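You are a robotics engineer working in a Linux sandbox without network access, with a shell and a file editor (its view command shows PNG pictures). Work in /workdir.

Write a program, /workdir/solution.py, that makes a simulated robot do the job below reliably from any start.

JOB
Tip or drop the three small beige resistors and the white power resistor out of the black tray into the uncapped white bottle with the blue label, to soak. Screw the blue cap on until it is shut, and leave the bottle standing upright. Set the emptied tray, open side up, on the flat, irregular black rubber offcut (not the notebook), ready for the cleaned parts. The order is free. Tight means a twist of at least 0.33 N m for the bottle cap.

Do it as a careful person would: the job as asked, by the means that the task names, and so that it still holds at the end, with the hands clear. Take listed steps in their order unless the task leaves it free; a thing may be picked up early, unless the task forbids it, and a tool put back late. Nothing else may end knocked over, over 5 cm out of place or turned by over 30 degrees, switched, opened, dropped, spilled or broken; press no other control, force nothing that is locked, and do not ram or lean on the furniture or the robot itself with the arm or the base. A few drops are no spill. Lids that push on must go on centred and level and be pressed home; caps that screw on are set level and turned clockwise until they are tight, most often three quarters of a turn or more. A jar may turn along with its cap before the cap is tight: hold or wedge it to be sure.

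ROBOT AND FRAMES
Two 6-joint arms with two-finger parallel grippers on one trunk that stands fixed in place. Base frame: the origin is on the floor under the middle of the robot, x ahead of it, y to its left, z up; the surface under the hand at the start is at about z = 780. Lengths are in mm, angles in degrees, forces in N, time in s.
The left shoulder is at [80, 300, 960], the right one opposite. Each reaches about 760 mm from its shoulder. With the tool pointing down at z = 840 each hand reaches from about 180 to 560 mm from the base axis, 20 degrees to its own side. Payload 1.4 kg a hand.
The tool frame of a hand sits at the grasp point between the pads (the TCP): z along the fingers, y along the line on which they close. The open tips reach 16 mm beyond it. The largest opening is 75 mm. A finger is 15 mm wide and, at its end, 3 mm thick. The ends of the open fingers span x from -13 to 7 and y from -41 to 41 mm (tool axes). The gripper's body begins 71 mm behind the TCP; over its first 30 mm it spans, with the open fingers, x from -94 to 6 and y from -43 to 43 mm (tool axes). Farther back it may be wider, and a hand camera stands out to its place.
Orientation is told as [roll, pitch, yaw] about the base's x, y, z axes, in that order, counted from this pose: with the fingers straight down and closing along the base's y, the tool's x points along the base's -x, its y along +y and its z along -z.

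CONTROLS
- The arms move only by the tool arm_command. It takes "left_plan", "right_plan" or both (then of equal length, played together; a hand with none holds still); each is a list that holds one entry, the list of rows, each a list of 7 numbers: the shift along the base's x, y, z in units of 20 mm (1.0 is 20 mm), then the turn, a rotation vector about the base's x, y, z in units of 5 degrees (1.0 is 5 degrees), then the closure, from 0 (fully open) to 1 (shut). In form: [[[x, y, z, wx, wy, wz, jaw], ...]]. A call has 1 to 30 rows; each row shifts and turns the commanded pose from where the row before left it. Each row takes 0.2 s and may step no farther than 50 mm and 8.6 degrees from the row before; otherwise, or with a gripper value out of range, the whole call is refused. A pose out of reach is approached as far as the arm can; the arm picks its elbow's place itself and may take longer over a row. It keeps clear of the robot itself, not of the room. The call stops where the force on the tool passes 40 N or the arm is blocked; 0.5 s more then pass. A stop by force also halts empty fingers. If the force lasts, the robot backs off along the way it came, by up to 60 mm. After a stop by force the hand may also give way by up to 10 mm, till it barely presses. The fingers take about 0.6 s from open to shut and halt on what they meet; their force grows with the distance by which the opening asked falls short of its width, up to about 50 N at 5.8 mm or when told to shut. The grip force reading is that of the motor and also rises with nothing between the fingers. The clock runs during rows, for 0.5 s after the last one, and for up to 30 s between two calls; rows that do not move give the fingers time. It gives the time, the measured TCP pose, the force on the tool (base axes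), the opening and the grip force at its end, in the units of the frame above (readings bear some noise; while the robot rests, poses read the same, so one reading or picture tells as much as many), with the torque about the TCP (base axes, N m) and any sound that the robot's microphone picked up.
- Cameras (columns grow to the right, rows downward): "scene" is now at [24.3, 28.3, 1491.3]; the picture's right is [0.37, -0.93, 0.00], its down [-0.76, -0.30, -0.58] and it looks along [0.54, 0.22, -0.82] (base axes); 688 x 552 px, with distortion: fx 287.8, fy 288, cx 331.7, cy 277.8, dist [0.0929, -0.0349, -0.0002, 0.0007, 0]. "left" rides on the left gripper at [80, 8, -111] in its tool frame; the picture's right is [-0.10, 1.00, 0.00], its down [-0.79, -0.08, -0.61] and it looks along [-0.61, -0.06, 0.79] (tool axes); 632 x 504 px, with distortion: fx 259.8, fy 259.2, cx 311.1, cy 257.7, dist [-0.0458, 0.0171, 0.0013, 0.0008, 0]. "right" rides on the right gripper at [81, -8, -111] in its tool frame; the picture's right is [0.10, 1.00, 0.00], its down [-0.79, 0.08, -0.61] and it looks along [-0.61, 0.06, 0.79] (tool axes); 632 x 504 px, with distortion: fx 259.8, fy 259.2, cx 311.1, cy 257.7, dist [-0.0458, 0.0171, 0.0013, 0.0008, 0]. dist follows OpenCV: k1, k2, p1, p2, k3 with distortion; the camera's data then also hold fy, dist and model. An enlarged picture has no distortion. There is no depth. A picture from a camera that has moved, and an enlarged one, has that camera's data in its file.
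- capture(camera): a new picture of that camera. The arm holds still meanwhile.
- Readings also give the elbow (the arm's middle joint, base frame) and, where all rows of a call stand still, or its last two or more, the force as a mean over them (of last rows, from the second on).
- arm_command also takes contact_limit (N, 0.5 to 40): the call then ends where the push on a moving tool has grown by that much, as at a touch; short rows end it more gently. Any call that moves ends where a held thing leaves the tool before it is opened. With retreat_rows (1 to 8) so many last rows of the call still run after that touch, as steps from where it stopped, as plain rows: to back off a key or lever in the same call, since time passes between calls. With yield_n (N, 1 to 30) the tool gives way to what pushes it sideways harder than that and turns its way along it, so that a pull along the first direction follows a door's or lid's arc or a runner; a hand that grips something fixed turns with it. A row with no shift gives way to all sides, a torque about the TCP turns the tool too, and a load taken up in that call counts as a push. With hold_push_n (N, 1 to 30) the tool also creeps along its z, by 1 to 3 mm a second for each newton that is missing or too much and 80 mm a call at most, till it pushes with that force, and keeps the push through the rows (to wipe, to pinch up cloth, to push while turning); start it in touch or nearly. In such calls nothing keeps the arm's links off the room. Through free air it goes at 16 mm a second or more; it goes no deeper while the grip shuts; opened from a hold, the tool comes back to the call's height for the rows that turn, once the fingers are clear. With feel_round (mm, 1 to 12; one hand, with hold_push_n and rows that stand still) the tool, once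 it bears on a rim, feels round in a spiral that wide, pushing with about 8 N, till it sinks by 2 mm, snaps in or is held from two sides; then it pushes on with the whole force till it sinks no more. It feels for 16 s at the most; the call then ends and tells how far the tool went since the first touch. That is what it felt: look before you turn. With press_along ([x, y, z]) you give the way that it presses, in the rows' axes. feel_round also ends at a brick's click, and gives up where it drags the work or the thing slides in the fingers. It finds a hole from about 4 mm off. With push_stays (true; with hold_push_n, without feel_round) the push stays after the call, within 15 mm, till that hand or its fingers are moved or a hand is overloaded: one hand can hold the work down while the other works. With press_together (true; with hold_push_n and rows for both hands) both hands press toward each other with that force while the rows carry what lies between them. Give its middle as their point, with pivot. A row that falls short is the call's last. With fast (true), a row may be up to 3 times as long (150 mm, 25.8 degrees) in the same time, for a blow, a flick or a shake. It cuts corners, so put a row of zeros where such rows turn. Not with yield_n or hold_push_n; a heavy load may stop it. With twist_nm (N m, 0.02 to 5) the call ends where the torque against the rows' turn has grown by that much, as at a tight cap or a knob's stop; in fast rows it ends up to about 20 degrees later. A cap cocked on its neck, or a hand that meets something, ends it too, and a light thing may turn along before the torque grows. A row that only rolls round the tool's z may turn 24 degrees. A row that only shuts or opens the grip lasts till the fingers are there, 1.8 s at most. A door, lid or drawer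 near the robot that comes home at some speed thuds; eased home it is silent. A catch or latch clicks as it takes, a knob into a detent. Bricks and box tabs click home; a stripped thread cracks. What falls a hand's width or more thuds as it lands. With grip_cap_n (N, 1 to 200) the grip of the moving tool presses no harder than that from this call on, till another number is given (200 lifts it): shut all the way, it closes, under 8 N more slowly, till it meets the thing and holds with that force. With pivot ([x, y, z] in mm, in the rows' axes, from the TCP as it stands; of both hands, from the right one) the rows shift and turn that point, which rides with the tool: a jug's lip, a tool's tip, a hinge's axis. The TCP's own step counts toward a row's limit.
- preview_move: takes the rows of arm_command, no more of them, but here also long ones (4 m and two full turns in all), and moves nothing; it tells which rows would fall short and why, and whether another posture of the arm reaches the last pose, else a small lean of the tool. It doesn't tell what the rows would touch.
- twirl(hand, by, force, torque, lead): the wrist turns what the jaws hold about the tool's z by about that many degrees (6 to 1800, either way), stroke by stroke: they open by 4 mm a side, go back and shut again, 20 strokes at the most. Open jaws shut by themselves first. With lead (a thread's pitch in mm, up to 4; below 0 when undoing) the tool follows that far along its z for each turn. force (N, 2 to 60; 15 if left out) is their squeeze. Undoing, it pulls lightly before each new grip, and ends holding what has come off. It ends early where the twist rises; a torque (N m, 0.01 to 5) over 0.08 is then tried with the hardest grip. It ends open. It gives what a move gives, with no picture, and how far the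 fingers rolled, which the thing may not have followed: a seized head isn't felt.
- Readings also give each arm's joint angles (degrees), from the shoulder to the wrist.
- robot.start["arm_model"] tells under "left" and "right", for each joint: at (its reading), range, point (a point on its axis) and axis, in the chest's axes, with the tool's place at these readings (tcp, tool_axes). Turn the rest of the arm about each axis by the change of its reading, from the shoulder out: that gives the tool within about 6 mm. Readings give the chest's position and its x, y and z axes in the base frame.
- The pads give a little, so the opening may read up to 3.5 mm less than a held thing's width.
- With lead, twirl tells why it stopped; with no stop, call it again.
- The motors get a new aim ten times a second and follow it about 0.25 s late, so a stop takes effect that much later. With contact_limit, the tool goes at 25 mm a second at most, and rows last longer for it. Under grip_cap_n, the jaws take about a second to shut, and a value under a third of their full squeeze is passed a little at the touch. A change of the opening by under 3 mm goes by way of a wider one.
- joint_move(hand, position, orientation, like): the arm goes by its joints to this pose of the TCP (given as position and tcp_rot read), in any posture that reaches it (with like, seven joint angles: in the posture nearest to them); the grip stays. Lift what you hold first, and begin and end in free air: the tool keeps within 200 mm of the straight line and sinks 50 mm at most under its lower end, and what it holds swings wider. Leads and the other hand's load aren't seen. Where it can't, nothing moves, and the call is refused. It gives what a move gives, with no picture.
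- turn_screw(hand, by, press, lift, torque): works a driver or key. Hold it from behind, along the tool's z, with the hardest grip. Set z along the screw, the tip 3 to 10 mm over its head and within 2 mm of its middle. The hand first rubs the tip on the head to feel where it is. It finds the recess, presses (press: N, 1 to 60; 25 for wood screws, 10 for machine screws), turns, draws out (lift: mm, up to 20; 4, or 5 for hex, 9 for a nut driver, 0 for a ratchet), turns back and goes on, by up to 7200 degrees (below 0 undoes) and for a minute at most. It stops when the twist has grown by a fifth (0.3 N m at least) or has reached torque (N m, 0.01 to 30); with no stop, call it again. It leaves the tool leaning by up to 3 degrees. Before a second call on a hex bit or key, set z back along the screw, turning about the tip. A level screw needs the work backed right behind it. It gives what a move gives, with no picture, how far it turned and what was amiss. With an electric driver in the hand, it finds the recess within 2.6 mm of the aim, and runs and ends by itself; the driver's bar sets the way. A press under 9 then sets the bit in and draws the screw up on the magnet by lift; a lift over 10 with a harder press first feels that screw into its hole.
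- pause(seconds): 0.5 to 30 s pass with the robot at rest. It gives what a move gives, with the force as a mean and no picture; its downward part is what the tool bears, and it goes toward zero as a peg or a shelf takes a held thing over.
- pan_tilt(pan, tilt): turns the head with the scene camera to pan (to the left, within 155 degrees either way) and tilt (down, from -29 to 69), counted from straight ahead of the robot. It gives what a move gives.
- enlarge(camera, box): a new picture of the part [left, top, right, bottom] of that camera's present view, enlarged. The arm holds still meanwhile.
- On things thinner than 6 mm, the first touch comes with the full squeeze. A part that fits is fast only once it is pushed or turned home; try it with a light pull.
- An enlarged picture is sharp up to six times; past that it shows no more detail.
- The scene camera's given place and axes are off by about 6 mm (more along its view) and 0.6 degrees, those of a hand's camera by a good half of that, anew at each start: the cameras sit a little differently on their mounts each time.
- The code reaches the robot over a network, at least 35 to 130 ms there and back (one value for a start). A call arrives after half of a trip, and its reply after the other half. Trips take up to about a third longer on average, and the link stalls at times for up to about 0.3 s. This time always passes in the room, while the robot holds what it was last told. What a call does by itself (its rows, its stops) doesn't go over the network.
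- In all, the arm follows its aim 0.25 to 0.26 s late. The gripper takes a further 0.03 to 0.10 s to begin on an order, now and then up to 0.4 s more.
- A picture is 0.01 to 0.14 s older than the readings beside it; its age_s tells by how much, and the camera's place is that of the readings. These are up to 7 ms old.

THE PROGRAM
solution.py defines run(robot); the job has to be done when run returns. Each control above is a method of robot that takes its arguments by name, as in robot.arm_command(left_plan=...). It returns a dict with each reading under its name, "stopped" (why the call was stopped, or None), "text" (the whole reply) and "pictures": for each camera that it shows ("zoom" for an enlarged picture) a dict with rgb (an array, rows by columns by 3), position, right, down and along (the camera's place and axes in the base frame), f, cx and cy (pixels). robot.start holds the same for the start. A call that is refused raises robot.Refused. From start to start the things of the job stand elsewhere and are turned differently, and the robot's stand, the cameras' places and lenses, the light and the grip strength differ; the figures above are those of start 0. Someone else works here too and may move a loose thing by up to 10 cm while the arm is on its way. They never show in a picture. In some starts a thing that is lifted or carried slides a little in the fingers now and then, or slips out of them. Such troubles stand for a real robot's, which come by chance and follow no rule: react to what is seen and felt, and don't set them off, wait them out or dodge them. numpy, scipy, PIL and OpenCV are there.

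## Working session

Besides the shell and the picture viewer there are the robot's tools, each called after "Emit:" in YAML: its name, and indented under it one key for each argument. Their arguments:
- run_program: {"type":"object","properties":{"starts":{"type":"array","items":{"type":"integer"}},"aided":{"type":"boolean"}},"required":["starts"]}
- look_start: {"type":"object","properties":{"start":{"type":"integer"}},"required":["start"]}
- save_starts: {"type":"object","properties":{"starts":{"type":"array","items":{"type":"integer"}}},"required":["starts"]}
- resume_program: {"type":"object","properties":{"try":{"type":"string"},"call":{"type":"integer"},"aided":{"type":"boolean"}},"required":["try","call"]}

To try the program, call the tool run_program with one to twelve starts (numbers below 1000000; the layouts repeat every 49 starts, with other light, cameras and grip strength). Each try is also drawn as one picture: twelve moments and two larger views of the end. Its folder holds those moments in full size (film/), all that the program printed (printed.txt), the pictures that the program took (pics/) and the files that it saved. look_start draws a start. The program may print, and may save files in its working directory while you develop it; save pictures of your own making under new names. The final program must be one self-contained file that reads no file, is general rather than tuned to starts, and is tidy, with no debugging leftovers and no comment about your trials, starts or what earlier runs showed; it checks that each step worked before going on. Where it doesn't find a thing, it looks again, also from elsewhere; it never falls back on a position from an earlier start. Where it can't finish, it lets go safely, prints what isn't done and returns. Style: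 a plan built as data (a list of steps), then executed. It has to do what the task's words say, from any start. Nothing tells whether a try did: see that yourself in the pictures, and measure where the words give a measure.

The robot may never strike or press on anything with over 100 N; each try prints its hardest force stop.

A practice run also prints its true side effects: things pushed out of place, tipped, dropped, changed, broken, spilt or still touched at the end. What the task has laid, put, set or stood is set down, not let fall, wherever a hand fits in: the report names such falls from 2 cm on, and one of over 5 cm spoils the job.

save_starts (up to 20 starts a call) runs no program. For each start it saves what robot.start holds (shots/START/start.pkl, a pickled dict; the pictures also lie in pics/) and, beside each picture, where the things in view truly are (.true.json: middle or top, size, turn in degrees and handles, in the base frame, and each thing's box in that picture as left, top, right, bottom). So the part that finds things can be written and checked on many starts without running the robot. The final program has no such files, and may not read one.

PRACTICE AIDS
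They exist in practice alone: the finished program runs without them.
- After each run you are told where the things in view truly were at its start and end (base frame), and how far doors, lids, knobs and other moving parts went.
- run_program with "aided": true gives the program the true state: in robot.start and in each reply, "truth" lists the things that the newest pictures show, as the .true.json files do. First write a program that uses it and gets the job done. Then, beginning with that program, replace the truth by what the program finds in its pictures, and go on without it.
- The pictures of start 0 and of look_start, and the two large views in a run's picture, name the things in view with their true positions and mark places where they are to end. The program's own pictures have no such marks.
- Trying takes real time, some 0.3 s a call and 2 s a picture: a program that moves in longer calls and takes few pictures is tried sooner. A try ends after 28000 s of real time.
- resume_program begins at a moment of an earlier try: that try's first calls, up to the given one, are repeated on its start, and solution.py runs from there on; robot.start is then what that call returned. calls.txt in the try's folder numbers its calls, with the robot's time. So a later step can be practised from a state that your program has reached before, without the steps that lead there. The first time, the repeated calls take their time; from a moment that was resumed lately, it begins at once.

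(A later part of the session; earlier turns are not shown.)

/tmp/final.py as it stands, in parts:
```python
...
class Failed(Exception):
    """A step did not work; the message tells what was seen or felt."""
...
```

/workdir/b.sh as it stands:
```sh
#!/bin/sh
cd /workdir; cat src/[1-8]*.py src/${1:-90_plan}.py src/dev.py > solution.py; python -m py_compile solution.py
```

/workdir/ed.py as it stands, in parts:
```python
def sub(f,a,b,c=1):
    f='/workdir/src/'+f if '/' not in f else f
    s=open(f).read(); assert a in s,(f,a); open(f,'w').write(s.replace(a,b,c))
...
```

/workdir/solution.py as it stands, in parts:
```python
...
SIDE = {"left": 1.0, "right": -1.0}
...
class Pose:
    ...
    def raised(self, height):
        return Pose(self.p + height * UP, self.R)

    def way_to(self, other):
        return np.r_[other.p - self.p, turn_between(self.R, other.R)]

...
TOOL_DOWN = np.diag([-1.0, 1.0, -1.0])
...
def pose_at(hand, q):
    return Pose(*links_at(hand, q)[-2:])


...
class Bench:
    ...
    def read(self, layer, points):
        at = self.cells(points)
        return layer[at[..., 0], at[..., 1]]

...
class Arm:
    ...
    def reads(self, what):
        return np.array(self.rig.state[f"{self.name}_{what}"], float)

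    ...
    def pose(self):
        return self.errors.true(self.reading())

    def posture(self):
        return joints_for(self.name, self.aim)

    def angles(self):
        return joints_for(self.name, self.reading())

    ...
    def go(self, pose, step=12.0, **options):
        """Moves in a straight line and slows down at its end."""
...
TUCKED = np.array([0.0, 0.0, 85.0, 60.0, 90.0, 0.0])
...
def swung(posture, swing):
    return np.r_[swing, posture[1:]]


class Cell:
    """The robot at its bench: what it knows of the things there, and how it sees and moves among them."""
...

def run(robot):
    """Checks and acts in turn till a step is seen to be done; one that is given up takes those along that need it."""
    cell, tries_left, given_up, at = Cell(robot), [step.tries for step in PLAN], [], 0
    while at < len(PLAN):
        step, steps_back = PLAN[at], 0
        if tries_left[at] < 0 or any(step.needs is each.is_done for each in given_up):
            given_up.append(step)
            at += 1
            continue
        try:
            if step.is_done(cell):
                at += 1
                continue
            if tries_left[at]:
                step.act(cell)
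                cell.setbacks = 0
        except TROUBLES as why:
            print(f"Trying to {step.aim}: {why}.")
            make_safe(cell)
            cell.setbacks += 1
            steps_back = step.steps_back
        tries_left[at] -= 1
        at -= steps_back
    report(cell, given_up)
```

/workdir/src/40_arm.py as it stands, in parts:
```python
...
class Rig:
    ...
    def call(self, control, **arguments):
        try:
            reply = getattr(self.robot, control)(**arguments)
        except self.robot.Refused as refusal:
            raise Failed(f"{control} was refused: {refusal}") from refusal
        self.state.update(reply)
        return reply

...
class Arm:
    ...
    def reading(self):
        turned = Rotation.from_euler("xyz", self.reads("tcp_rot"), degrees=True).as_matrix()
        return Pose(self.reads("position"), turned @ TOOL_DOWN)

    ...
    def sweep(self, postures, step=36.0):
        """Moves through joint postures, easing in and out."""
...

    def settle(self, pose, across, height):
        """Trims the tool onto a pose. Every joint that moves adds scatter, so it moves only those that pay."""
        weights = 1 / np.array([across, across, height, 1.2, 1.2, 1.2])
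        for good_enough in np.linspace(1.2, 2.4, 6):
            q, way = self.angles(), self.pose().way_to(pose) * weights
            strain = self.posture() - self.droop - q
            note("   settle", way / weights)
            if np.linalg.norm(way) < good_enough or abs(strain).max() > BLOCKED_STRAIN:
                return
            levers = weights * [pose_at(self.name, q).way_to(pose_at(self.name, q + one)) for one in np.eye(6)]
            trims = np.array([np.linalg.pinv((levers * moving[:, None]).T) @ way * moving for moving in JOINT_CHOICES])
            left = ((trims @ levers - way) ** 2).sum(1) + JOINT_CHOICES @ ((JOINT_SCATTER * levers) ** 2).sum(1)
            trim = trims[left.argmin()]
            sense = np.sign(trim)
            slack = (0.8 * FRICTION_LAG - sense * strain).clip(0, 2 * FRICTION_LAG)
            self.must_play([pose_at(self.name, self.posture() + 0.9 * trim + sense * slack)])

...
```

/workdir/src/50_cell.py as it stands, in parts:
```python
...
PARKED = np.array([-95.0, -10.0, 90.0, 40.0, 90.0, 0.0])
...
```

```bash
cd /workdir && cp solution.py /tmp/final_keep.py && python - <<'E'
src=open('/tmp/final_keep.py').read()
i=src.index('def run(robot)')
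src=src[:i]+'''def run(robot):
    cell = Cell(robot)
    real = cell.rig.call
    def loud(control, **a):
        r = real(control, **a)
        print(control, {k: np.round(v, 2).tolist() if 'plan' in k else v for k, v in a.items()})
        print(r["stopped"], "|", [l for l in r["text"].splitlines() if not l.startswith(("left_t", "right_t", "left_c", "right_c", "chest", "left_g", "right_g"))])
        return r
    cell.rig.call = loud
    for arm in cell.arms.values():
        print(arm.name, arm.angles().round(1), arm.reads("joint angles"))
    for row in ([0,0,1,0,0,0,0],[1,0,1,0,0,0,0],[0,0,4.5,0,0,0,0],[3,0,4.5,0,0,0,0],[0,0,0,0,0,0,0]):
        print(row, robot.preview_move(left_plan=[[row]])["text"][:600])
    arm = cell.arms["left"]
    try:
        arm.go(arm.pose().raised(95))
    except Failed as e:
        print(e)
'''
open('solution.py','w').write(src)
E
```

```text
(no output)
```

Emit:
run_program:
  starts: [44]

```text
start 44: the program ran to its end; ended at 1 s after 6 calls; force stops 0; side effects: none; picture: runs/031_start44/film.png
truly, at the start (base frame, mm): alcohol bottle middle [423.0, -49.0, 852.0], turned 163.0 degrees; antistatic rubber offcut middle [277.0, -295.0, 781.0], turned -135.0 degrees; empty antistatic bag middle [299.0, -337.0, 784.0], turned -97.0 degrees; marker pen middle [540.0, -372.0, 789.0], turned -17.0 degrees; nine volt battery middle [310.0, -623.0, 804.0], turned -147.0 degrees; bottle cap middle [516.0, -148.0, 787.0], turned -135.0 degrees; cross screwdriver middle [452.0, -581.0, 795.0], turned -73.0 degrees; pliers middle [531.0, -492.0, 788.0], turned -27.0 degrees; blackened fuse middle [156.0, -721.0, 783.0], turned -35.0 degrees; lithium cell middle [399.0, -728.0, 794.0], turned -131.0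 degrees
truly, at the end (base frame, mm): alcohol bottle middle [423.0, -49.0, 852.0], turned 163.0 degrees; antistatic rubber offcut middle [277.0, -295.0, 781.0], turned -135.0 degrees; empty antistatic bag middle [299.0, -337.0, 784.0], turned -97.0 degrees; marker pen middle [540.0, -372.0, 789.0], turned -17.0 degrees; nine volt battery middle [310.0, -623.0, 804.0], turned -147.0 degrees; bottle cap middle [516.0, -148.0, 787.0], turned -135.0 degrees; cross screwdriver middle [452.0, -581.0, 795.0], turned -73.0 degrees; pliers middle [531.0, -492.0, 788.0], turned -27.0 degrees; blackened fuse middle [156.0, -721.0, 783.0], turned -35.0 degrees; lithium cell middle [399.0, -728.0, 794.0], turned -131.0 degrees
left [  0.4 -51.9 164.   28.8  91.  -15.3] [  0.5 -51.9   0.  164.   28.8  91.1 -15.2]
right [ -0.2 -51.9 163.9  28.8  89.9 -15.2] [ -0.3 -51.8   0.  163.9  28.8  89.9 -15.2]
[0, 0, 1, 0, 0, 0, 0] left hand would fall short: row 1 (row 1: the arm would meet the robot's body; short by 19.0 mm and 0.0 degrees; no clear posture reaches the last pose from here; it does with the tool turned by [-11.0, 4.0, -9.0] degrees about the base axes)
[1, 0, 1, 0, 0, 0, 0] left hand would fall short: row 1 (row 1: the arm would meet the robot's body; short by 26.0 mm and 0.0 degrees; no clear posture reaches the last pose from here; it does with the tool turned by [-11.0, 4.0, -9.0] degrees about the base axes)
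[0, 0, 4.5, 0, 0, 0, 0] left hand would fall short: row 1 (row 1: the arm would meet the robot's body; short by 89.0 mm and 0.0 degrees; another posture of the arm reaches the last pose)
[3, 0, 4.5, 0, 0, 0, 0] left hand would fall short: row 1 (row 1: the arm would meet the robot's body; short by 107.0 mm and 0.0 degrees; another posture of the arm reaches the last pose)
[0, 0, 0, 0, 0, 0, 0] every row is in reach
arm_command {'left_plan': [[[0.07, -0.0, 0.36, -0.0, -0.14, 0.0, 0.0], [-0.01, 0.0, 0.4, 0.0, 0.0, -0.0, 0.0], [-0.01, 0.0, 0.59, 0.0, 0.0, 0.0, 0.0], [-0.01, 0.0, 0.58, 0.0, 0.01, -0.0, 0.0], [-0.0, 0.0, 0.61, -0.0, -0.03, -0.0, 0.0], [-0.04, 0.0, 0.42, 0.0, 0.25, -0.0, 0.0], [0.0, -0.0, 0.59, -0.0, -0.0, 0.0, 0.0], [0.0, -0.0, 0.59, -0.0, -0.0, -0.0, 0.0], [0.0, -0.0, 0.4, -0.0, -0.0, 0.0, 0.0], [0.0, -0.0, 0.2, -0.0, -0.0, 0.0, 0.0]]]}
None | ['time_s: 1.1', 'left_position: [240.3, 313.0, 873.3]', 'left_joint angles: [0.6, -51.9, 0.0, 163.9, 28.9, 91.2, -15.1]', 'left_elbow: [-128.0, 302.1, 1123.0]', "left hand out of reach, approached as far as the arm can: row 1 (row 1: the arm would meet the robot's body; short by 5.0 mm and 1.0 degrees)", 'right_position: [240.9, -312.1, 874.0]', 'right_joint angles: [-0.3, -51.9, 0.0, 163.8, 28.8, 89.9, -15.2]', 'right_elbow: [-128.0, -298.9, 1123.1]', "left joints allow a turn about the tool's z of: [70.0, 0.0]", 'head pan, tilt: [-37.6, 62.6]']
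the left hand was stopped: it fell short
```

```bash
cd /workdir && python - <<'E'
src=open('/tmp/final_keep.py').read()
i=src.index('def run(robot)')
src=src[:i]+'''def run(robot):
    cell = Cell(robot)
    for name in SIDE:
        for row in ([0.1,0,0,0,0,0,0],[0.3,0,0,0,0,0,0],[1,0,0,0,0,0,0],[2.4,0,0,0,0,0,0],[2,0,1,0,0,0,0],[1,0,-0.5,0,0,0,0],[0,1,0,0,0,0,0],[0,-1,0,0,0,0,0],[0,0,0,0,-1,0,0],[0,0,0,0,1,0,0], [0,0,-1,0,0,0,0]):
            print(name, row, robot.preview_move(**{name+"_plan":[[row]]})["text"][:200])
        arm = cell.arms[name]
        q0 = arm.posture()
        def rows(qs):
            out, at = [], arm.aim
            for q in qs:
                p = pose_at(name, q); out.append([*(at.way_to(p)/np.repeat([20,5],3)).tolist(), 0]); at = p
            return out
        print("to tucked", robot.preview_move(**{name+"_plan":[rows(np.linspace(q0, TUCKED, 25)[1:])]})["text"][:200])
        for j in range(6):
            for s in (-5, 5):
                print("joint", j, s, robot.preview_move(**{name+"_plan":[rows([q0 + s*np.eye(6)[j]])]})["text"][:100])
    for name in SIDE:
        arm = cell.arms[name]
        goal = pose_at(name, swung(TUCKED, arm.posture()[0]))
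        rot = Rotation.from_matrix(goal.R @ TOOL_DOWN).as_euler("xyz", degrees=True)
        print(goal.p, rot)
        try:
            r = robot.joint_move(hand=name, position=goal.p.tolist(), orientation=rot.tolist(), like=np.insert(swung(TUCKED, arm.posture()[0]), 2, 0).tolist())
            print(r["text"])
        except robot.Refused as e:
            print("refused", e)
'''
open('solution.py','w').write(src)
E
```

```text
(no output)
```

Emit:
run_program:
  starts: [44]

```text
start 44: the program ran to its end; ended at 6 s after 50 calls; force stops 0; side effects: none; picture: runs/032_start44/film.png
truly, at the start (base frame, mm): alcohol bottle middle [423.0, -49.0, 852.0], turned 163.0 degrees; antistatic rubber offcut middle [277.0, -295.0, 781.0], turned -135.0 degrees; empty antistatic bag middle [299.0, -337.0, 784.0], turned -97.0 degrees; marker pen middle [540.0, -372.0, 789.0], turned -17.0 degrees; nine volt battery middle [310.0, -623.0, 804.0], turned -147.0 degrees; bottle cap middle [516.0, -148.0, 787.0], turned -135.0 degrees; cross screwdriver middle [452.0, -581.0, 795.0], turned -73.0 degrees; pliers middle [531.0, -492.0, 788.0], turned -27.0 degrees; blackened fuse middle [156.0, -721.0, 783.0], turned -35.0 degrees; lithium cell middle [399.0, -728.0, 794.0], turned -131.0 degrees
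truly, at the end (base frame, mm): alcohol bottle middle [423.0, -49.0, 852.0], turned 163.0 degrees; screw tray middle [138.0, -505.0, 788.0], turned -141.0 degrees; antistatic rubber offcut middle [277.0, -295.0, 781.0], turned -135.0 degrees; empty antistatic bag middle [299.0, -337.0, 784.0], turned -97.0 degrees; marker pen middle [540.0, -372.0, 789.0], turned -17.0 degrees; bottle cap middle [516.0, -148.0, 787.0], turned -135.0 degrees; pliers middle [531.0, -492.0, 788.0], turned -27.0 degrees; cross screwdriver middle [452.0, -581.0, 795.0], turned -73.0 degrees; notebook middle [728.0, -291.0, 786.0], turned -122.0 degrees; nine volt battery middle [310.0, -623.0, 804.0], turned -147.0 degrees
 23, 24 (row 1: the arm would meet the robot's body; short by 13.0 mm and 1.0 degrees; an
joint 0 -5 every row is in reach
joint 0 5 every row is in reach
joint 1 -5 every row is in reach
joint 1 5 right hand would fall short: row 1 (row 1: the arm would meet the robot's body; short by 4.0 mm and 
joint 2 -5 right hand would fall short: row 1 (row 1: the arm would meet the robot's body; short by 37.0 mm and
joint 2 5 right hand would fall short: row 1 (row 1: the arm would meet the robot's body; short by 35.0 mm and
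joint 3 -5 every row is in reach
joint 3 5 right hand would fall short: row 1 (row 1: the arm would meet the robot's body; short by 17.0 mm and
joint 4 -5 every row is in reach
joint 4 5 every row is in reach
joint 5 -5 every row is in reach
joint 5 5 right hand would fall short: row 1 (row 1: the arm would meet the robot's body; short by 4.0 mm and 
[ 420.61836529  297.64050795 1083.04523942] [ 4.96961669e-17 -3.50000000e+01 -3.74875547e-01]
time_s: 4.5
left_position: [419.1, 299.9, 1082.7]
left_tcp_rot: [0.3, -35.2, -0.7]
left_contact_force: [-3.4, 1.4, -3.9]
left_torque: [0.05, -0.08, 0.0]
left_gripper_width: 75.1
left_grip_force: 0.0
left_joint angles: [0.1, -0.6, 0.0, 85.7, 59.6, 89.9, -0.6]
left_elbow: [77.0, 300.0, 1224.0]
right_position: [240.9, -312.2, 874.0]
right_tcp_rot: [-12.0, -37.6, 19.1]
right_contact_force: [-0.1, -0.5, -0.9]
right_torque: [0.0, 0.0, -0.06]
right_gripper_width: 75.1
right_grip_force: 0.1
right_joint angles: [-0.3, -51.9, 0.0, 163.8, 28.8, 89.9, -15.2]
right_elbow: [-128.0, -298.9, 1123.1]
chest position: [0.1, 0.1, 959.9]
chest axes: [[1.0, 0.0, 0.0], [0.0, 1.0, 0.0], [0.0, 0.0, 1.0]]
head pan, tilt: [-37.6, 62.6]
[ 420.62367666 -301.31773238 1083.04523942] [ 2.48480834e-17 -3.50000000e+01 -2.09359986e-01]
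time_s: 6.2
left_position: [419.2, 299.9, 1082.8]
left_tcp_rot: [0.3, -35.2, -0.7]
left_contact_force: [-3.8, 0.5, -3.2]
left_torque: [0.01, -0.01, -0.03]
left_gripper_width: 75.1
left_grip_force: 0.0
left_joint angles: [0.1, -0.6, 0.0, 85.7, 59.6, 89.9, -0.6]
left_elbow: [77.0, 300.0, 1224.0]
right_position: [419.6, -300.7, 1082.7]
right_tcp_rot: [-0.1, -35.1, 0.2]
right_contact_force: [-5.2, -0.6, -4.9]
right_torque: [-0.07, -0.11, 0.02]
right_gripper_width: 75.1
right_grip_force: 0.0
right_joint angles: [-0.1, -0.4, 0.0, 85.6, 59.7, 90.0, -0.2]
right_elbow: [78.0, -300.1, 1224.1]
chest position: [0.1, 0.1, 959.9]
chest axes: [[1.0, 0.0, 0.0], [0.0, 1.0, 0.0], [0.0, 0.0, 1.0]]
head pan, tilt: [-37.6, 62.6]
```

View /workdir/runs/032_start44/film.png

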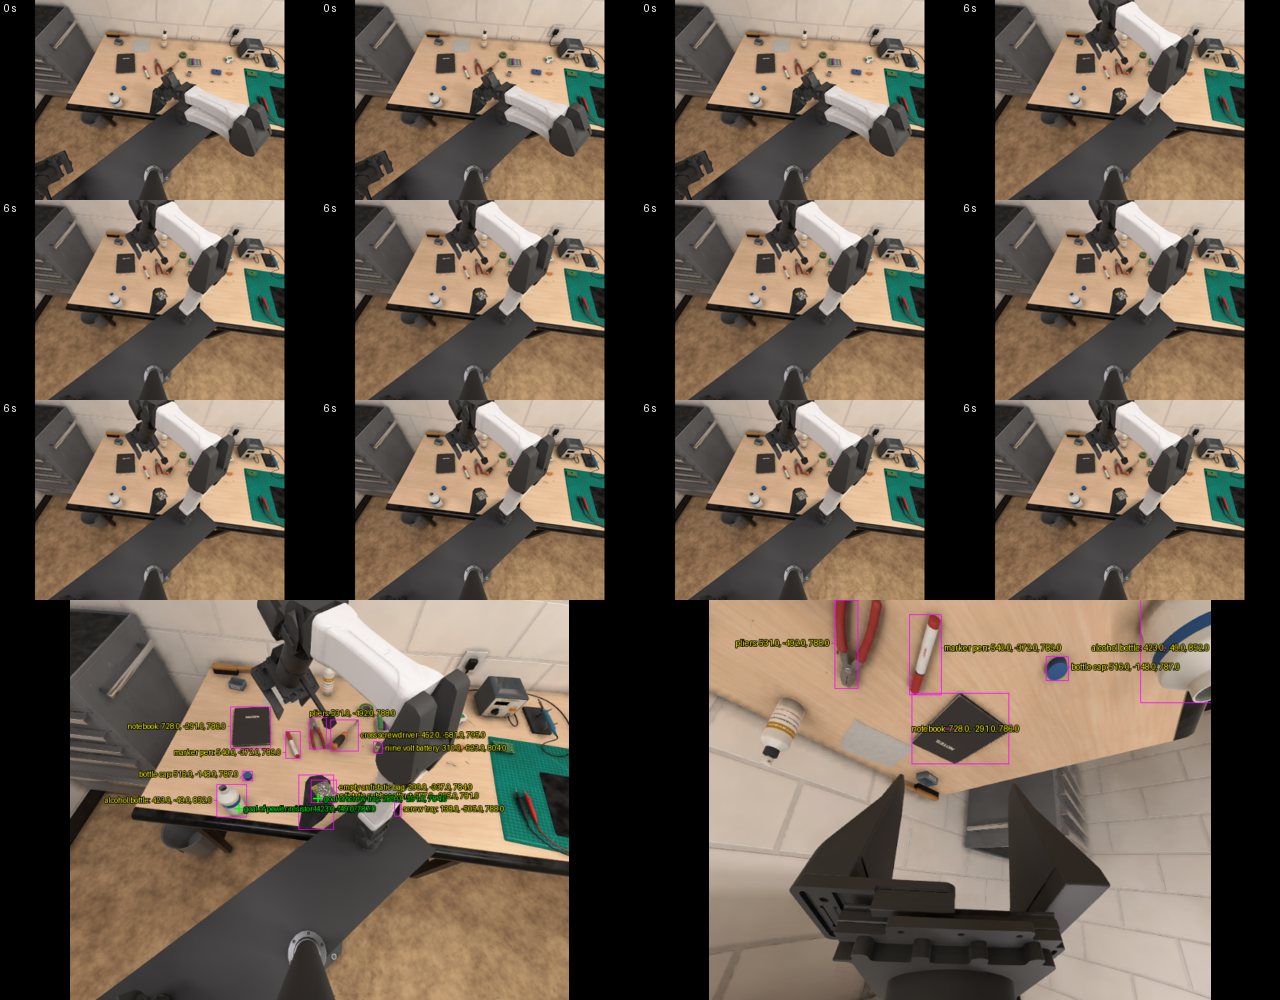

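```bash
cd /workdir && head -26 runs/032_start44/printed.txt | cut -c1-190; cat src/90_plan.py
```

```text
left [0.1, 0, 0, 0, 0, 0, 0] every row is in reach
left [0.3, 0, 0, 0, 0, 0, 0] every row is in reach
left [1, 0, 0, 0, 0, 0, 0] every row is in reach
left [2.4, 0, 0, 0, 0, 0, 0] every row is in reach
left [2, 0, 1, 0, 0, 0, 0] every row is in reach
left [1, 0, -0.5, 0, 0, 0, 0] every row is in reach
left [0, 1, 0, 0, 0, 0, 0] every row is in reach
left [0, -1, 0, 0, 0, 0, 0] left hand would fall short: row 1 (row 1: the arm would meet the robot's body; short by 19.0 mm and 0.0 degrees; no clear posture reaches the last pose from here;
left [0, 0, 0, 0, -1, 0, 0] left hand would fall short: row 1 (row 1: the arm would meet the robot's body; short by 0.0 mm and 5.0 degrees; no clear posture reaches the last pose from here; 
left [0, 0, 0, 0, 1, 0, 0] left hand would fall short: row 1 (row 1: the arm would meet the robot's body; short by 0.0 mm and 4.0 degrees; no clear posture reaches the last pose from here; i
left [0, 0, -1, 0, 0, 0, 0] left hand would fall short: row 1 (row 1: the arm would meet the robot's body; short by 19.0 mm and 0.0 degrees; no clear posture reaches the last pose from here;
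to tucked left hand would fall short: row 1, 2, 3, 4, 5, 6, 7, 8, 9, 10, 11, 12, 13, 14, 15, 16, 17, 18, 19, 20, 21, 22, 23, 24 (row 1: the arm would meet the robot's body; short by 12.0 mm 
joint 0 -5 every row is in reach
joint 0 5 every row is in reach
joint 1 -5 every row is in reach
joint 1 5 every row is in reach
joint 2 -5 left hand would fall short: row 1 (row 1: the arm would meet the robot's body; short by 35.0 mm and 
joint 2 5 left hand would fall short: row 1 (row 1: the arm would meet the robot's body; short by 36.0 mm and 
joint 3 -5 every row is in reach
joint 3 5 left hand would fall short: row 1 (row 1: the arm would meet the robot's body; short by 15.0 mm and 
joint 4 -5 every row is in reach
joint 4 5 every row is in reach
joint 5 -5 every row is in reach
joint 5 5 left hand would fall short: row 1 (row 1: the arm would meet the robot's body; short by 3.0 mm and 4
right [0.1, 0, 0, 0, 0, 0, 0] every row is in reach
right [0.3, 0, 0, 0, 0, 0, 0] every row is in reach
# ---------------------------------------------------------------- the plan

Step = namedtuple("Step", "aim act is_done tries needs steps_back", defaults=[None, 0])


def survey(cell):
    if cell.bench is None:
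        cell.map_bench()
    for name, arm in cell.arms.items():
        if not arm.errors.samples:
            cell.calibrate(name)
    for name in cell.shapes:
        cell.find(name)


def is_surveyed(cell):
    return cell.places.keys() == cell.shapes.keys()


PLAN = [
    Step("find the things and calibrate the hands", survey, is_surveyed, tries=3),
    Step("drop the resistors into the bottle", soak_next_resistor, resistors_are_soaking, tries=18, needs=is_surveyed),
    Step("lay the cap on the bottle", lay_cap_on, cap_is_on, tries=5, needs=resistors_are_soaking),
    Step("screw the cap tight", tighten_cap, cap_is_tight, tries=4, needs=cap_is_on, steps_back=1),
    Step("set the tray on the offcut", set_tray_on_offcut, tray_is_on_offcut, tries=6, needs=resistors_are_soaking),
    Step("leave the bottle upright where it stood", bring_bottle_back, bottle_is_back, tries=4, needs=is_surveyed),
]
TROUBLES = (Failed, ValueError, cv2.error)  # the latter two come from pictures that show nothing of use


def make_safe(cell):
    """Sets down what the hands hold and draws them back, the upper hand first."""
    for arm in sorted(cell.arms.values(), key=lambda each: -each.pose().p[2]):
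        for _ in range(3):
            try:
                empty_hand(cell, arm)
                cell.park(arm)
                break
            except TROUBLES as why:
                print(f"While drawing back: {why}.")
                note("SAFE", why)


def report(cell, given_up):
    undone = [step.aim for step in given_up]
    if cell.soaking < RESISTOR_COUNT:
        undone.append(f"only {cell.soaking} of the {RESISTOR_COUNT} resistors were seen to go into the bottle")
    if undone:
        print("Not done: " + "; ".join(undone) + ".")
    else:
        print(f"Done. Both hands felt a twist of at least {cell.cap_twist:.2f} N m on the cap.")


def run(robot):
    """Checks and acts in turn till a step is seen to be done; one that is given up takes those along that need it."""
    cell, tries_left, given_up, at = Cell(robot), [step.tries for step in PLAN], [], 0
    while at < len(PLAN):
        step, steps_back = PLAN[at], 0
        if tries_left[at] < 0 or any(step.needs is each.is_done for each in given_up):
            given_up.append(step)
            at += 1
            continue
        try:
            if step.is_done(cell):
                at += 1
                continue
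            if tries_left[at]:
                note("ACT", step.aim)
                step.act(cell)
                cell.setbacks = 0
        except TROUBLES as why:
            print(f"Trying to {step.aim}: {why}.")
            note("FAILED", why)
            make_safe(cell)
            cell.setbacks += 1
            steps_back = step.steps_back
        tries_left[at] -= 1
        at -= steps_back
    report(cell, given_up)
```

```bash
cd /workdir && cat ed.py && python - <<'E'
from ed import *
sub('src/40_arm.py','''    def settle(self, pose, across, height):''','''    def unfold(self, posture):
        """Lets the robot find its own way to a posture, from where a straight move would meet its body."""
        goal = pose_at(self.name, posture)
        orientation = Rotation.from_matrix(goal.R @ TOOL_DOWN).as_euler("xyz", degrees=True)
        why = self.rig.call("joint_move", hand=self.name, position=goal.p.tolist(), orientation=orientation.tolist(),
                            like=np.insert(posture, 2, 0).tolist())["stopped"]
        self.aim, self.aim_known = self.reading() if why else goal, not why
        if why:
            raise Failed(f"the {self.name} hand was stopped: {why}")

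    def settle(self, pose, across, height):''')
sub('src/50_cell.py','''                arm.go(arm.pose().raised(95))
                arm.sweep([swung(TUCKED, arm.posture()[0]), PARKED])
''','''                tucked = swung(TUCKED, arm.posture()[0])
                try:
                    arm.go(arm.pose().raised(95))
                except Failed:
                    arm.unfold(tucked)
                arm.sweep([tucked, PARKED])
''')
E
./b.sh; cat shift.txt 2>/dev/null | head
```

```text
def sub(f,a,b,c=1):
    f='/workdir/src/'+f if '/' not in f else f
    s=open(f).read(); assert a in s,(f,a); open(f,'w').write(s.replace(a,b,c))
def between(f,a,b,new):
    f='/workdir/src/'+f
    s=open(f).read(); i=s.index(a); j=s.index(b,i) if b else len(s); open(f,'w').write(s[:i]+new+s[j:])
_SH = []
def _shift(cell):
    tray = cell.find("tray"); res = seen_in_tray(cell, "scene"); _SH.append(1)
    k = int(cell.rig.lenses["scene"].focal[0] * 10) % 2
    shift = {True: [(-35, -25, 0), (-55, -55, 0)], False: [(-45, -80, 0), (-20, -100, 0)]}[bool(tray.p[1] < -490)][k]
    print("SHIFT", shift, carry(cell, Thing(TRAY, tray), [tray.moved(np.array(shift, float))], res))
PLAN.insert(1, Step("shift", _shift, lambda cell: bool(_SH), 2))
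```

Emit:
run_program:
  starts: [44,93,142]

```text
start 44: the program ran to its end; ended at 284 s after 202 calls; force stops 0; side effects: none; picture: runs/033_start44/film.png
truly, at the start (base frame, mm): alcohol bottle middle [423.0, -49.0, 852.0], turned 163.0 degrees; antistatic rubber offcut middle [277.0, -295.0, 781.0], turned -135.0 degrees; empty antistatic bag middle [299.0, -337.0, 784.0], turned -97.0 degrees; marker pen middle [540.0, -372.0, 789.0], turned -17.0 degrees; nine volt battery middle [310.0, -623.0, 804.0], turned -147.0 degrees; bottle cap middle [516.0, -148.0, 787.0], turned -135.0 degrees; cross screwdriver middle [452.0, -581.0, 795.0], turned -73.0 degrees; pliers middle [531.0, -492.0, 788.0], turned -27.0 degrees; blackened fuse middle [156.0, -721.0, 783.0], turned -35.0 degrees; lithium cell middle [399.0, -728.0, 794.0], turned -131.0 degrees
truly, at the end (base frame, mm): alcohol bottle middle [423.0, -49.0, 852.0], turned 163.0 degrees; small resistor middle [157.0, -529.0, 788.0], turned -141.0 degrees; power resistor middle [142.0, -509.0, 789.0], turned -141.0 degrees; screw tray middle [139.0, -505.0, 788.0], turned -141.0 degrees; antistatic rubber offcut middle [277.0, -295.0, 781.0], turned -135.0 degrees; circuit board middle [198.0, -820.0, 787.0], turned -141.0 degrees; black test probe middle [-151.0, -830.0, 790.0], turned -132.0 degrees; nine volt battery middle [310.0, -623.0, 804.0], turned -147.0 degrees; red test probe middle [-171.0, -850.0, 790.0], turned -132.0 degrees
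truly, parts that move: spray button slides from 0 (shut) to 6 (open) mm: -0 at the start, -0 to -0 on the way, -0 at the end
Trying to find the things and calibrate the hands: the left hand was stopped: stopped (left hand): the arm was blocked (arm near the robot's body); the commanded pose is now the measured one.
While drawing back: the right hand was stopped: it fell short.
While drawing back: the right hand was stopped: it fell short.
While drawing back: the right hand was stopped: it fell short.
While drawing back: the left hand was stopped: it fell short.
While drawing back: the left hand was stopped: it fell short.
While drawing back: the left hand was stopped: it fell short.
Trying to find the things and calibrate the hands: the tray is not to be seen.
Trying to find the things and calibrate the hands: the tray is not to be seen.
Not done: find the things and calibrate the hands; drop the resistors into the bottle; lay the cap on the bottle; screw the cap tight; set the tray on the offcut; leave the bottle upright where it stood; only 0 of the 4 resistors were seen to go into the bottle.

start 93: the program ran to its end; ended at 372 s after 254 calls; force stops 0; side effects: none; picture: runs/033_start93/film.png
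truly, at the start (base frame, mm): alcohol bottle middle [423.0, -49.0, 852.0], turned 163.0 degrees; antistatic rubber offcut middle [277.0, -295.0, 781.0], turned -135.0 degrees; empty antistatic bag middle [299.0, -337.0, 784.0], turned -97.0 degrees; marker pen middle [540.0, -372.0, 789.0], turned -17.0 degrees; nine volt battery middle [310.0, -623.0, 804.0], turned -147.0 degrees; bottle cap middle [516.0, -148.0, 787.0], turned -135.0 degrees; cross screwdriver middle [452.0, -581.0, 795.0], turned -73.0 degrees; pliers middle [531.0, -492.0, 788.0], turned -27.0 degrees; blackened fuse middle [156.0, -721.0, 783.0], turned -35.0 degrees; lithium cell middle [399.0, -728.0, 794.0], turned -131.0 degrees
truly, at the end (base frame, mm): alcohol bottle middle [423.0, -49.0, 852.0], turned 163.0 degrees; small resistor middle [157.0, -529.0, 788.0], turned -141.0 degrees; power resistor middle [142.0, -509.0, 789.0], turned -141.0 degrees; screw tray middle [139.0, -505.0, 788.0], turned -141.0 degrees; antistatic rubber offcut middle [277.0, -295.0, 781.0], turned -135.0 degrees; black test probe middle [-151.0, -830.0, 790.0], turned -132.0 degrees; red test probe middle [-171.0, -850.0, 790.0], turned -132.0 degrees; nine volt battery middle [310.0, -623.0, 804.0], turned -147.0 degrees
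truly, parts that move: spray button slides from 0 (shut) to 6 (open) mm: -0 at the start, -0 to -0 on the way, -0 at the end
Trying to find the things and calibrate the hands: the tray is not to be seen.
Trying to find the things and calibrate the hands: the tray is not to be seen.
Trying to find the things and calibrate the hands: the tray is not to be seen.
Not done: find the things and calibrate the hands; drop the resistors into the bottle; lay the cap on the bottle; screw the cap tight; set the tray on the offcut; leave the bottle upright where it stood; only 0 of the 4 resistors were seen to go into the bottle.

start 142: the program ran to its end; ended at 380 s after 251 calls; force stops 0; side effects: none; picture: runs/033_start142/film.png
truly, at the start (base frame, mm): alcohol bottle middle [423.0, -49.0, 852.0], turned 163.0 degrees; antistatic rubber offcut middle [277.0, -295.0, 781.0], turned -135.0 degrees; empty antistatic bag middle [299.0, -337.0, 784.0], turned -97.0 degrees; marker pen middle [540.0, -372.0, 789.0], turned -17.0 degrees; nine volt battery middle [310.0, -623.0, 804.0], turned -147.0 degrees; bottle cap middle [516.0, -148.0, 787.0], turned -135.0 degrees; cross screwdriver middle [452.0, -581.0, 795.0], turned -73.0 degrees; pliers middle [531.0, -492.0, 788.0], turned -27.0 degrees; blackened fuse middle [156.0, -721.0, 783.0], turned -35.0 degrees; lithium cell middle [399.0, -728.0, 794.0], turned -131.0 degrees
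truly, at the end (base frame, mm): alcohol bottle middle [423.0, -49.0, 852.0], turned 163.0 degrees; small resistor middle [157.0, -529.0, 788.0], turned -141.0 degrees; power resistor middle [142.0, -509.0, 789.0], turned -141.0 degrees; screw tray middle [139.0, -506.0, 788.0], turned -141.0 degrees; antistatic rubber offcut middle [277.0, -295.0, 781.0], turned -135.0 degrees; circuit board middle [198.0, -820.0, 787.0], turned -141.0 degrees; black test probe middle [-151.0, -830.0, 790.0], turned -132.0 degrees; red test probe middle [-171.0, -850.0, 790.0], turned -132.0 degrees; nine volt battery middle [310.0, -623.0, 804.0], turned -147.0 degrees
truly, parts that move: spray button slides from 0 (shut) to 6 (open) mm: -0 at the start, -0 to -0 on the way, -0 at the end
Trying to find the things and calibrate the hands: the tray is not to be seen.
Trying to find the things and calibrate the hands: the tray is not to be seen.
Trying to find the things and calibrate the hands: the tray is not to be seen.
Not done: find the things and calibrate the hands; drop the resistors into the bottle; lay the cap on the bottle; screw the cap tight; set the tray on the offcut; leave the bottle upright where it stood; only 0 of the 4 resistors were seen to go into the bottle.
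```

```bash
cd /workdir && head -24 runs/033_start44/calls.txt; head -30 runs/033_start44/say.txt | cut -c1-200; echo ....; head -70 runs/033_start93/say.txt | cut -c1-170; cat pv.py lv.py src/dev.py
```

```text
1 1.4 s pan_tilt
2 2.8 s pause
3 2.8 s capture
4 2.9 s enlarge
5 3.0 s enlarge
6 3.8 s arm_command
7 4.6 s joint_move
8 5.4 s arm_command
9 6.2 s arm_command
10 7.0 s arm_command
11 7.7 s arm_command
12 8.5 s arm_command
13 9.3 s arm_command
14 10.4 s pan_tilt
15 11.7 s pause
16 11.8 s capture
17 11.9 s enlarge
18 12.0 s enlarge
19 12.8 s arm_command
20 14.5 s joint_move
21 19.4 s arm_command
22 20.2 s arm_command
23 21.9 s joint_move
24 26.9 s arm_command
[0] 11:02:25 1 ACT find the things and calibrate the hands
[6]   >> arm_command None ["left hand out of reach, approached as far as the arm can: row 1 (row 1: the arm would meet the robot's body; short by 6.0 mm and 1.0 degrees)"]
[7]   >> joint_move stopped (left hand): the arm was blocked (arm near the robot's body); the commanded pose is now the measured one ["stopped (left hand): the arm was blocked (arm near the robot's bo
[7] FAILED the left hand was stopped: stopped (left hand): the arm was blocked (arm near the robot's body); the commanded pose is now the measured one
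[7]    route right 0 -8.14 [-0.2  0.  85.  60.  90.   0. ]
[8]   >> arm_command None ["right hand out of reach, approached as far as the arm can: row 1 (row 1: the arm would meet the robot's body; short by 6.0 mm and 0.0 degrees)"]
[8] SAFE the right hand was stopped: it fell short
[8]    route right 0 -8.44 [-0.3  0.  85.  60.  90.   0. ]
[9]   >> arm_command None ["right hand out of reach, approached as far as the arm can: row 1 (row 1: the arm would meet the robot's body; short by 7.0 mm and 0.0 degrees)"]
[9] SAFE the right hand was stopped: it fell short
[9]    route right 0 -8.43 [-0.3  0.  85.  60.  90.   0. ]
[10]   >> arm_command None ["right hand out of reach, approached as far as the arm can: row 1 (row 1: the arm would meet the robot's body; short by 6.0 mm and 0.0 degrees)"]
[10] SAFE the right hand was stopped: it fell short
[10]    route left 0 -8.33 [ 0.6  0.  85.  60.  90.   0. ]
[11]   >> arm_command None ["left hand out of reach, approached as far as the arm can: row 1 (row 1: the arm would meet the robot's body; short by 5.0 mm and 0.0 degrees)"]
[11] SAFE the left hand was stopped: it fell short
[11]    route left 0 -8.18 [ 0.6  0.  85.  60.  90.   0. ]
[12]   >> arm_command None ["left hand out of reach, approached as far as the arm can: row 1 (row 1: the arm would meet the robot's body; short by 7.0 mm and 0.0 degrees)"]
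[12] SAFE the left hand was stopped: it fell short
[12]    route left 0 -8.18 [ 0.6  0.  85.  60.  90.   0. ]
[13]   >> arm_command None ["left hand out of reach, approached as far as the arm can: row 1 (row 1: the arm would meet the robot's body; short by 7.0 mm and 0.0 degrees)"]
[13] SAFE the left hand was stopped: it fell short
[13] 11:02:39 1 ACT find the things and calibrate the hands
[19]   >> arm_command None ["left hand out of reach, approached as far as the arm can: row 1 (row 1: the arm would meet the robot's body; short by 7.0 mm and 1.0 degrees)"]
[22]   >> arm_command None ["right hand out of reach, approached as far as the arm can: row 1 (row 1: the arm would meet the robot's body; short by 8.0 mm and 1.0 degrees)"]
[33]    dark tray [(array([ 666., -244.]), 0.54), (array([ 774., -307.]), 0.53), (array([ 678., -286.]), 0.51), (array([ 711., -235.]), 0.5)]
[34]    examine scene tray [-0.8  0.9  2.8  0.1 -0.1 -2.2] 0.36
[35]    examine scene tray [-7.   0.6  2.   0.1 -0.1 -2.2] 0.39
[36]    examine scene tray [-2.2 -3.9  3.1  0.1 -0.1 -1.9] 0.35
[37]    examine scene tray [ 0.7  2.6  3.3  0.  -0.  -2.1] 0.35
....
[0] 11:02:23 0 ACT find the things and calibrate the hands
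[6]   >> arm_command None ["left hand out of reach, approached as far as the arm can: row 1 (row 1: the arm would meet the robot's body; short by 6.0 mm and 1.0 degrees)"
[9]   >> arm_command None ["right hand out of reach, approached as far as the arm can: row 1 (row 1: the arm would meet the robot's body; short by 6.0 mm and 1.0 degrees)
[20]    dark tray [(array([ 660., -262.]), 0.56), (array([ 768., -328.]), 0.55), (array([ 672., -304.]), 0.52), (array([ 705., -253.]), 0.5)]
[21]    examine scene tray [-8.9  4.1 11.  -0.   0.  -2.2] 0.37
[22]    examine scene tray [-15.5   6.   10.   -0.1   0.   -2.1] 0.39
[23]    examine scene tray [-7.8 -2.2  8.4 -0.1 -0.1 -2.3] 0.36
[24]    examine scene tray [-5.   5.1  8.9 -0.1 -0.  -2.5] 0.38
[25]    examine scene tray [ 1.1  3.   2.9 -0.  -0.   1.1] 0.14
[27]    examine scene bottle [-5.5 -0.2 11.6  0.  -0.1  0. ] 0.98
[31] tips left [-0.   0.5 -0.4 -0.2 -0.   0.2] 0.22
[35] tips left [-0.   0.5 -0.3 -0.2 -0.   0.2] 0.23
[35]    route left 0 -68.23 [44.8 22.3 71.8 70.2 90.   0. ]
[38]    match 0.61 [0. 0. 0.]
[38]    fix left [-8.6  6.2  3.   0.1  1.6 -0.2]
[38]    route left 0 -66.43 [ 65.6  27.3  66.2  66.6 108.7  42.9]
[41]    match 0.6 [0, 0, 0]
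[41]    fix left [-1.5 -1.3  0.6  0.4  0.4 -0.1]
[41]    route left 0 -39.94 [ 24.4  27.1  66.5  66.4  73.5 -42.6]
[44]    match 0.63 [0, 0, 0]
[44]    fix left [-0.8 -2.1  0.  -0.2 -0.2 -0.2]
[44]    route left 0 -91.89 [24.4  0.  85.  60.  90.   0. ]
[50] tips right [ 0.6 -0.3 -1.   0.   0.   0. ] 0.69
[54] tips right [ 0.6 -0.3 -1.   0.1 -0.  -0. ] 0.76
[54]    route right 0 -32.15 [35.  22.3 71.8 70.2 90.  -0. ]
[57]    match 0.73 [0. 0. 0.]
[57]    fix right [ -7.6 -10.3   3.   -2.7   0.4   1.3]
[57]    route right 0 -25.03 [ 14.   26.9  66.7  65.7  70.7 -41.4]
[60]    match 0.74 [0, 0, 0]
[60]    fix right [-0.6  2.4 -1.6  0.1 -0.   0.3]
[60]    route right 0 -19.34 [ 55.5  26.8  66.9  65.7 105.9  44.6]
[63]    match 0.65 [0, 0, 0]
[63]    fix right [-0.6  3.5 -1.3 -0.5  0.3 -0.3]
[63]    route right 0 -59.9 [55.5  0.  85.  60.  90.   0. ]
[66]    dark tray [(array([ 660., -262.]), 0.55), (array([ 768., -328.]), 0.55), (array([ 672., -304.]), 0.52), (array([ 705., -253.]), 0.5)]
[67]    examine scene tray [-0.2 -0.3  0.2  0.  -0.  -2.1] 0.36
[68]    examine scene tray [-5.1  0.4  0.2 -0.   0.  -2.1] 0.42
[69]    examine scene tray [-1.3 -5.6  0.  -0.   0.  -2.3] 0.35
[70]    examine scene tray [ 3.1  3.2  0.1 -0.1 -0.  -2.4] 0.36
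[71]    examine scene tray [ 4.7  2.3  0.  -0.   0.  -1.5] 0.17
[71]    route right 0 -3.15 [34.5 40.3 48.7 78.1 88.2  1.2]
[75]    match 0.74 [0, 0, 0]
[75]    fix right [ 1.  -1.2  0.5  0.  -0.1 -0. ]
[75]    dark tray [(array([ 657., -259.]), 0.58), (array([ 702., -250.]), 0.51), (array([ 756., -283.]), 0.46)]
[76]    examine right tray [ 3.2 -1.5  0.2  0.1 -0.1 -2. ] 0.42
[77]    examine right tray [ 5.  -0.   0.1 -0.  -0.1 -1.8] 0.42
[78]    examine right tray [-5.4  6.1 -0.  -0.   0.  -2.4] 0.35
[78]    route right 0 -3.0 [34.5 22.8 71.8 67.7 88.2  1.3]
[81]    match 0.73 [0, 0, 0]
[81]    fix right [-0.3 -0.8 -0.5  0.1  0.   0.1]
[81]    dark tray [(array([ 657., -259.]), 0.57), (array([ 669., -304.]), 0.51), (array([ 702., -250.]), 0.5), (array([ 765., -328.]), 0.47)]
[82]    examine right tray [ 2.9 -2.   0.1  0.  -0.  -2.1] 0.39
[83]    examine right tray [ 1.7 -3.9  0.2 -0.1 -0.1 -2.1] 0.4
[84]    examine right tray [ 4.9 -0.6  0.3 -0.  -0.1 -2.2] 0.4
[85]    examine right tray [-3.6  3.3 -0.1 -0.  -0.   3.8] 0.31
[86]    examine right tray [-5.7  4.1 -0.2  0.   0.  -2.1] 0.33
[86]    route right 0 -21.88 [ 14.   26.9  66.4  66.1  70.8 -41.5]
[89]    match 0.74 [0, 0, 0]
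[89]    fix right [-0.3  1.9  0.1  0.  -0.1  0.3]
[89]    dark tray [(array([ 660., -262.]), 0.56), (array([ 705., -250.]), 0.51), (array([ 747., -277.]), 0.42)]
[90]    examine right tray [-1.1 -0.9 -0.   0.   0.  -2.1] 0.42
[91]    examine right tray [ 0.6 -2.3  0.1 -0.   0.1 -2.2] 0.35
[92]    examine right tray [ 2.8 -1.8  0.   0.   0.  -1.2] 0.31
[92]    route right 0 -18.34 [ 55.3  25.9  68.   65.  105.8  44.3]
[95]    match 0.67 [0, 0, 0]
[95]    fix right [-1.4  0.7  0.7  0.   0.1 -0.2]
[95]    dark tray [(array([ 768., -328.]), 0.58), (array([ 654., -256.]), 0.56), (array([ 666., -304.]), 0.5), (array([ 699., -250.]), 0.49)]
[96]    examine right tray [-11.3   6.9   1.   -0.1   0.1  -2.1] 0.32
[97]    examine right tray [ 4.6 -3.   1.5  0.1 -0.1 -1.9] 0.35
[98]    examine right tray [ 3.3 -5.7 -0.2  0.1  0.4 -2.3] 0.39
"""pv.py OUT COLS run.start:call[:name] ..."""
from lv import *
ims=[];C={}
for a in sys.argv[3:]:
    r,c,*n=a.split(':')
    if r not in C: C[r]=load(r)
    for l in C[r]:
        if l['call']==int(c) and 'view' in l and (not n or l['name']==n[0]):
            v=l['view']; im=bgr(v,True)
            if 'fit' in l:
                sh=SH[l.get('shape',l['name'])]; P=l['fit']
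                for p in v.project(P.at(sh.edges(P.local(v.pose.p)).points)): cv2.circle(im,tuple(np.rint(p.clip(-9999,9999)).astype(int).tolist()),1,(0,0,255),-1)
            im=cv2.resize(im,(500,400)); cv2.putText(im,a+' '+l['name'],(5,15),0,.5,(0,255,0),1); ims.append(im); break
n=int(sys.argv[2]); ims+=[ims[0]*0]*(-len(ims)%n)
cv2.imwrite(sys.argv[1],np.vstack([np.hstack(ims[i:i+n]) for i in range(0,len(ims),n)]))
import pickle,sys,glob,cv2,os,time
from mont import mont
for _f in sorted(glob.glob('/workdir/src/[1-8]*.py')): exec(compile(open(_f).read(),_f,'exec'))
np.set_printoptions(precision=2,suppress=True,linewidth=200)
Pose.__repr__ = lambda s: f"<{s.p.round(1)} x{s.R[:,0].round(2).tolist()} z{s.R[:,2].round(2).tolist()}>"
VERB=[False]
def note(*a):
    if VERB[0]: print(*a)
def keep(n,v=None,**k): return v
def _lazy(s,k):
    if k in('rgb','covered'): s.__dict__[k]=cv2.imdecode(s.__dict__['_'+k],-1); return s.__dict__[k]
    raise AttributeError(k)
View.__getattr__=_lazy
def rundir(run):
    a=str(run).split('.'); return glob.glob(f'/workdir/runs/{int(a[0]):03d}_'+(f'start{a[1]}' if len(a)>1 else '*'))[0]
def loadall(run):
    D=pickle.load(open(rundir(run)+'/log.pkl','rb'))
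    for d in D['kept']:
        for k,v in list(d.items()):
            if isinstance(v,tuple) and len(v)==3 and isinstance(v[0],str) and v[0]=='pose': d[k]=Pose(v[1],v[2])
        if 'view' in d:
            v=View.__new__(View); v.__dict__=d['view']; v.pose=Pose(*v.pose); d['view']=v
            if v.rgb.ndim<3: v._rgb=v.__dict__.pop('rgb'); v._covered=v.__dict__.pop('covered')
    return D
def load(run): return loadall(run)['kept']
def bgr(v,cover=False):
    im=v.rgb[:,:,::-1].copy()
    if cover: cv2.drawContours(im,cv2.findContours(v.covered,1,1)[0],-1,(0,255,255),1)
    return im
SH={s.name:s for s in[OFFCUT,TRAY,BOTTLE,CAP,SMALL_RESISTOR,POWER_RESISTOR]};SH['capped']=SH['capped bottle']=CAPPED_BOTTLE
if __name__=='__main__':
    L=load(sys.argv[1])
    if len(sys.argv)==2: print(' '.join(f"{i}:{l['name']}" for i,l in enumerate(L)))
    else:
        ks=[int(k) for k in sys.argv[4:]]; ims=[]
        for k in ks:
            im=bgr(L[k]['view'],True)
            for p in L[k].get('marks',[]): cv2.circle(im,tuple(np.rint(p).astype(int).tolist()),1,(0,0,255),-1)
            if 'fit' in L[k]:
                v=L[k]['view'];sh=SH[L[k].get('shape',L[k]['name'])];P=L[k]['fit']
                for p in v.project(P.at(sh.edges(P.local(v.pose.p)).points)): cv2.circle(im,tuple(np.rint(np.clip(p,-999,2000)*16).astype(int).tolist()),10,(0,0,255),-1,cv2.LINE_AA,4)
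            ims.append(im)
        mont(ims,'v/a.png',int(sys.argv[2]),float(sys.argv[3]),[f"{k} {L[k]['name']} {round(L[k].get('support',0),2) or ''}" for k in ks])
import pickle, time as _time
np.set_printoptions(precision=1, suppress=True, linewidth=200)
Pose.__repr__ = lambda s: f"<{s.p} x{s.R[:,0].round(2).tolist()} z{s.R[:,2].round(2).tolist()}>"
Solid.__repr__ = lambda s: s.name
_LOG = []
_KEPT = []
_DROP = []
def note(*a):
    with open('say.txt', 'a') as f: print(f"[{len(_LOG)}]", *([_time.strftime('%H:%M:%S'), round(_time.process_time())] if a[0] in ('ACT', 'END') else []), *[round(float(x), 2) if isinstance(x, (float, np.floating)) else x for x in a], file=f)
def keep(name, view=None, **extra):
    d = dict(name=name, call=len(_LOG))
    if view is not None: d['view'] = dict(view.__dict__, pose=(view.pose.p, view.pose.R), rgb=cv2.imencode('.png', view.rgb)[1], covered=cv2.imencode('.png', view.covered)[1])
    d.update({k: (('pose', v.p, v.R) if isinstance(v, Pose) else v) for k, v in extra.items()})
    _KEPT.append(d)
    return view
def truth(*names):
    for n, kw, r in reversed(_LOG):
        if 'truth' in r: return [t for t in r['truth'] if any(k in t['name'] for k in names)]
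    return []
def tnote(*names): note('   TRUTH', [(t['name'][:7], t['centre'], t['yaw'], t['tilt']) for t in truth(*names)])
class Logged:
    def __init__(s, robot): s._r = robot; s.start = robot.start; s.Refused = robot.Refused
    def __getattr__(s, name):
        def f(**kw):
            forced = name == 'arm_command' and _DROP and _DROP.pop(0)
            if forced:
                key = [k for k in kw if k.endswith('_plan')][0]; rows = kw[key][0]; n = int(forced * len(rows))
                kw[key] = [(rows[:n] + [r[:6] + [0.35] for r in (rows + [[0] * 7] * 3)[n:n + 3]])[:30]]
            r = getattr(s._r, name)(**kw)
            if forced: r = dict(s._r.arm_command(**{key: [[[0] * 6 + [1]]]}), stopped='forced drop')
            _LOG.append((name, kw, {k: v for k, v in r.items() if k != 'pictures'}))
            if name not in ('capture', 'enlarge'):
                extra = [l for l in r['text'].split('\n') if not l.startswith(('left_', 'right_', 'chest', 'head', 'time', 'left joints', 'right joints'))]
                extra = [l for l in extra if not l.startswith('stops so far')]
                if extra or r['stopped']: note('  >>', name, r['stopped'], extra)
            return r
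        return f
_run = run
def run(robot):
    try: _run(Logged(robot))
    except Exception:
        import traceback; note(traceback.format_exc()); print(traceback.format_exc()[-200:])
    finally: note('END'); pickle.dump(dict(log=_LOG, kept=_KEPT, truth=robot.start.get('truth')), open('log.pkl', 'wb'))
def compare(arm, bottle):
    B = truth('alcohol bottle'); sh = arm.load.shape; h = arm.pose().R[:, 1]; F = about(2, bearing(h) - 90)
    for t in truth('bottle cap' if sh is CAP else sh.name):
        if t['centre'][2] > 900 and B:
            true = np.array(t['centre']) - B[0]['centre'] - [0, 0, 72.5]; true[2] = t['centre'][2] - 925
            seen = arm.load_pose().at(UP * (7.35 if sh is CAP else 0)) - bottle.at(145 * UP)
            note('   COMPARE', sh.name, 'true', true @ F, 'true-seen', (true - seen) @ F, t['tilt'], B[0]['tilt'])
FORCE = {}
_play, _COUNT = Arm.play, []
def _forced_play(s, aims, *a, **k):
    key = ([int(t['centre'][0]) for t in s.rig.robot.start.get('truth') or [] if t['name'] == 'screw tray'] or [0])[0]
    if key in FORCE and s.load and s.load.shape is FORCE[key][0] and len(aims) > 4:
        _COUNT.append(1)
        if len(_COUNT) == FORCE[key][1]: _DROP[:] = [FORCE[key][2]]
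    return _play(s, aims, *a, **k)
Arm.play = _forced_play
```

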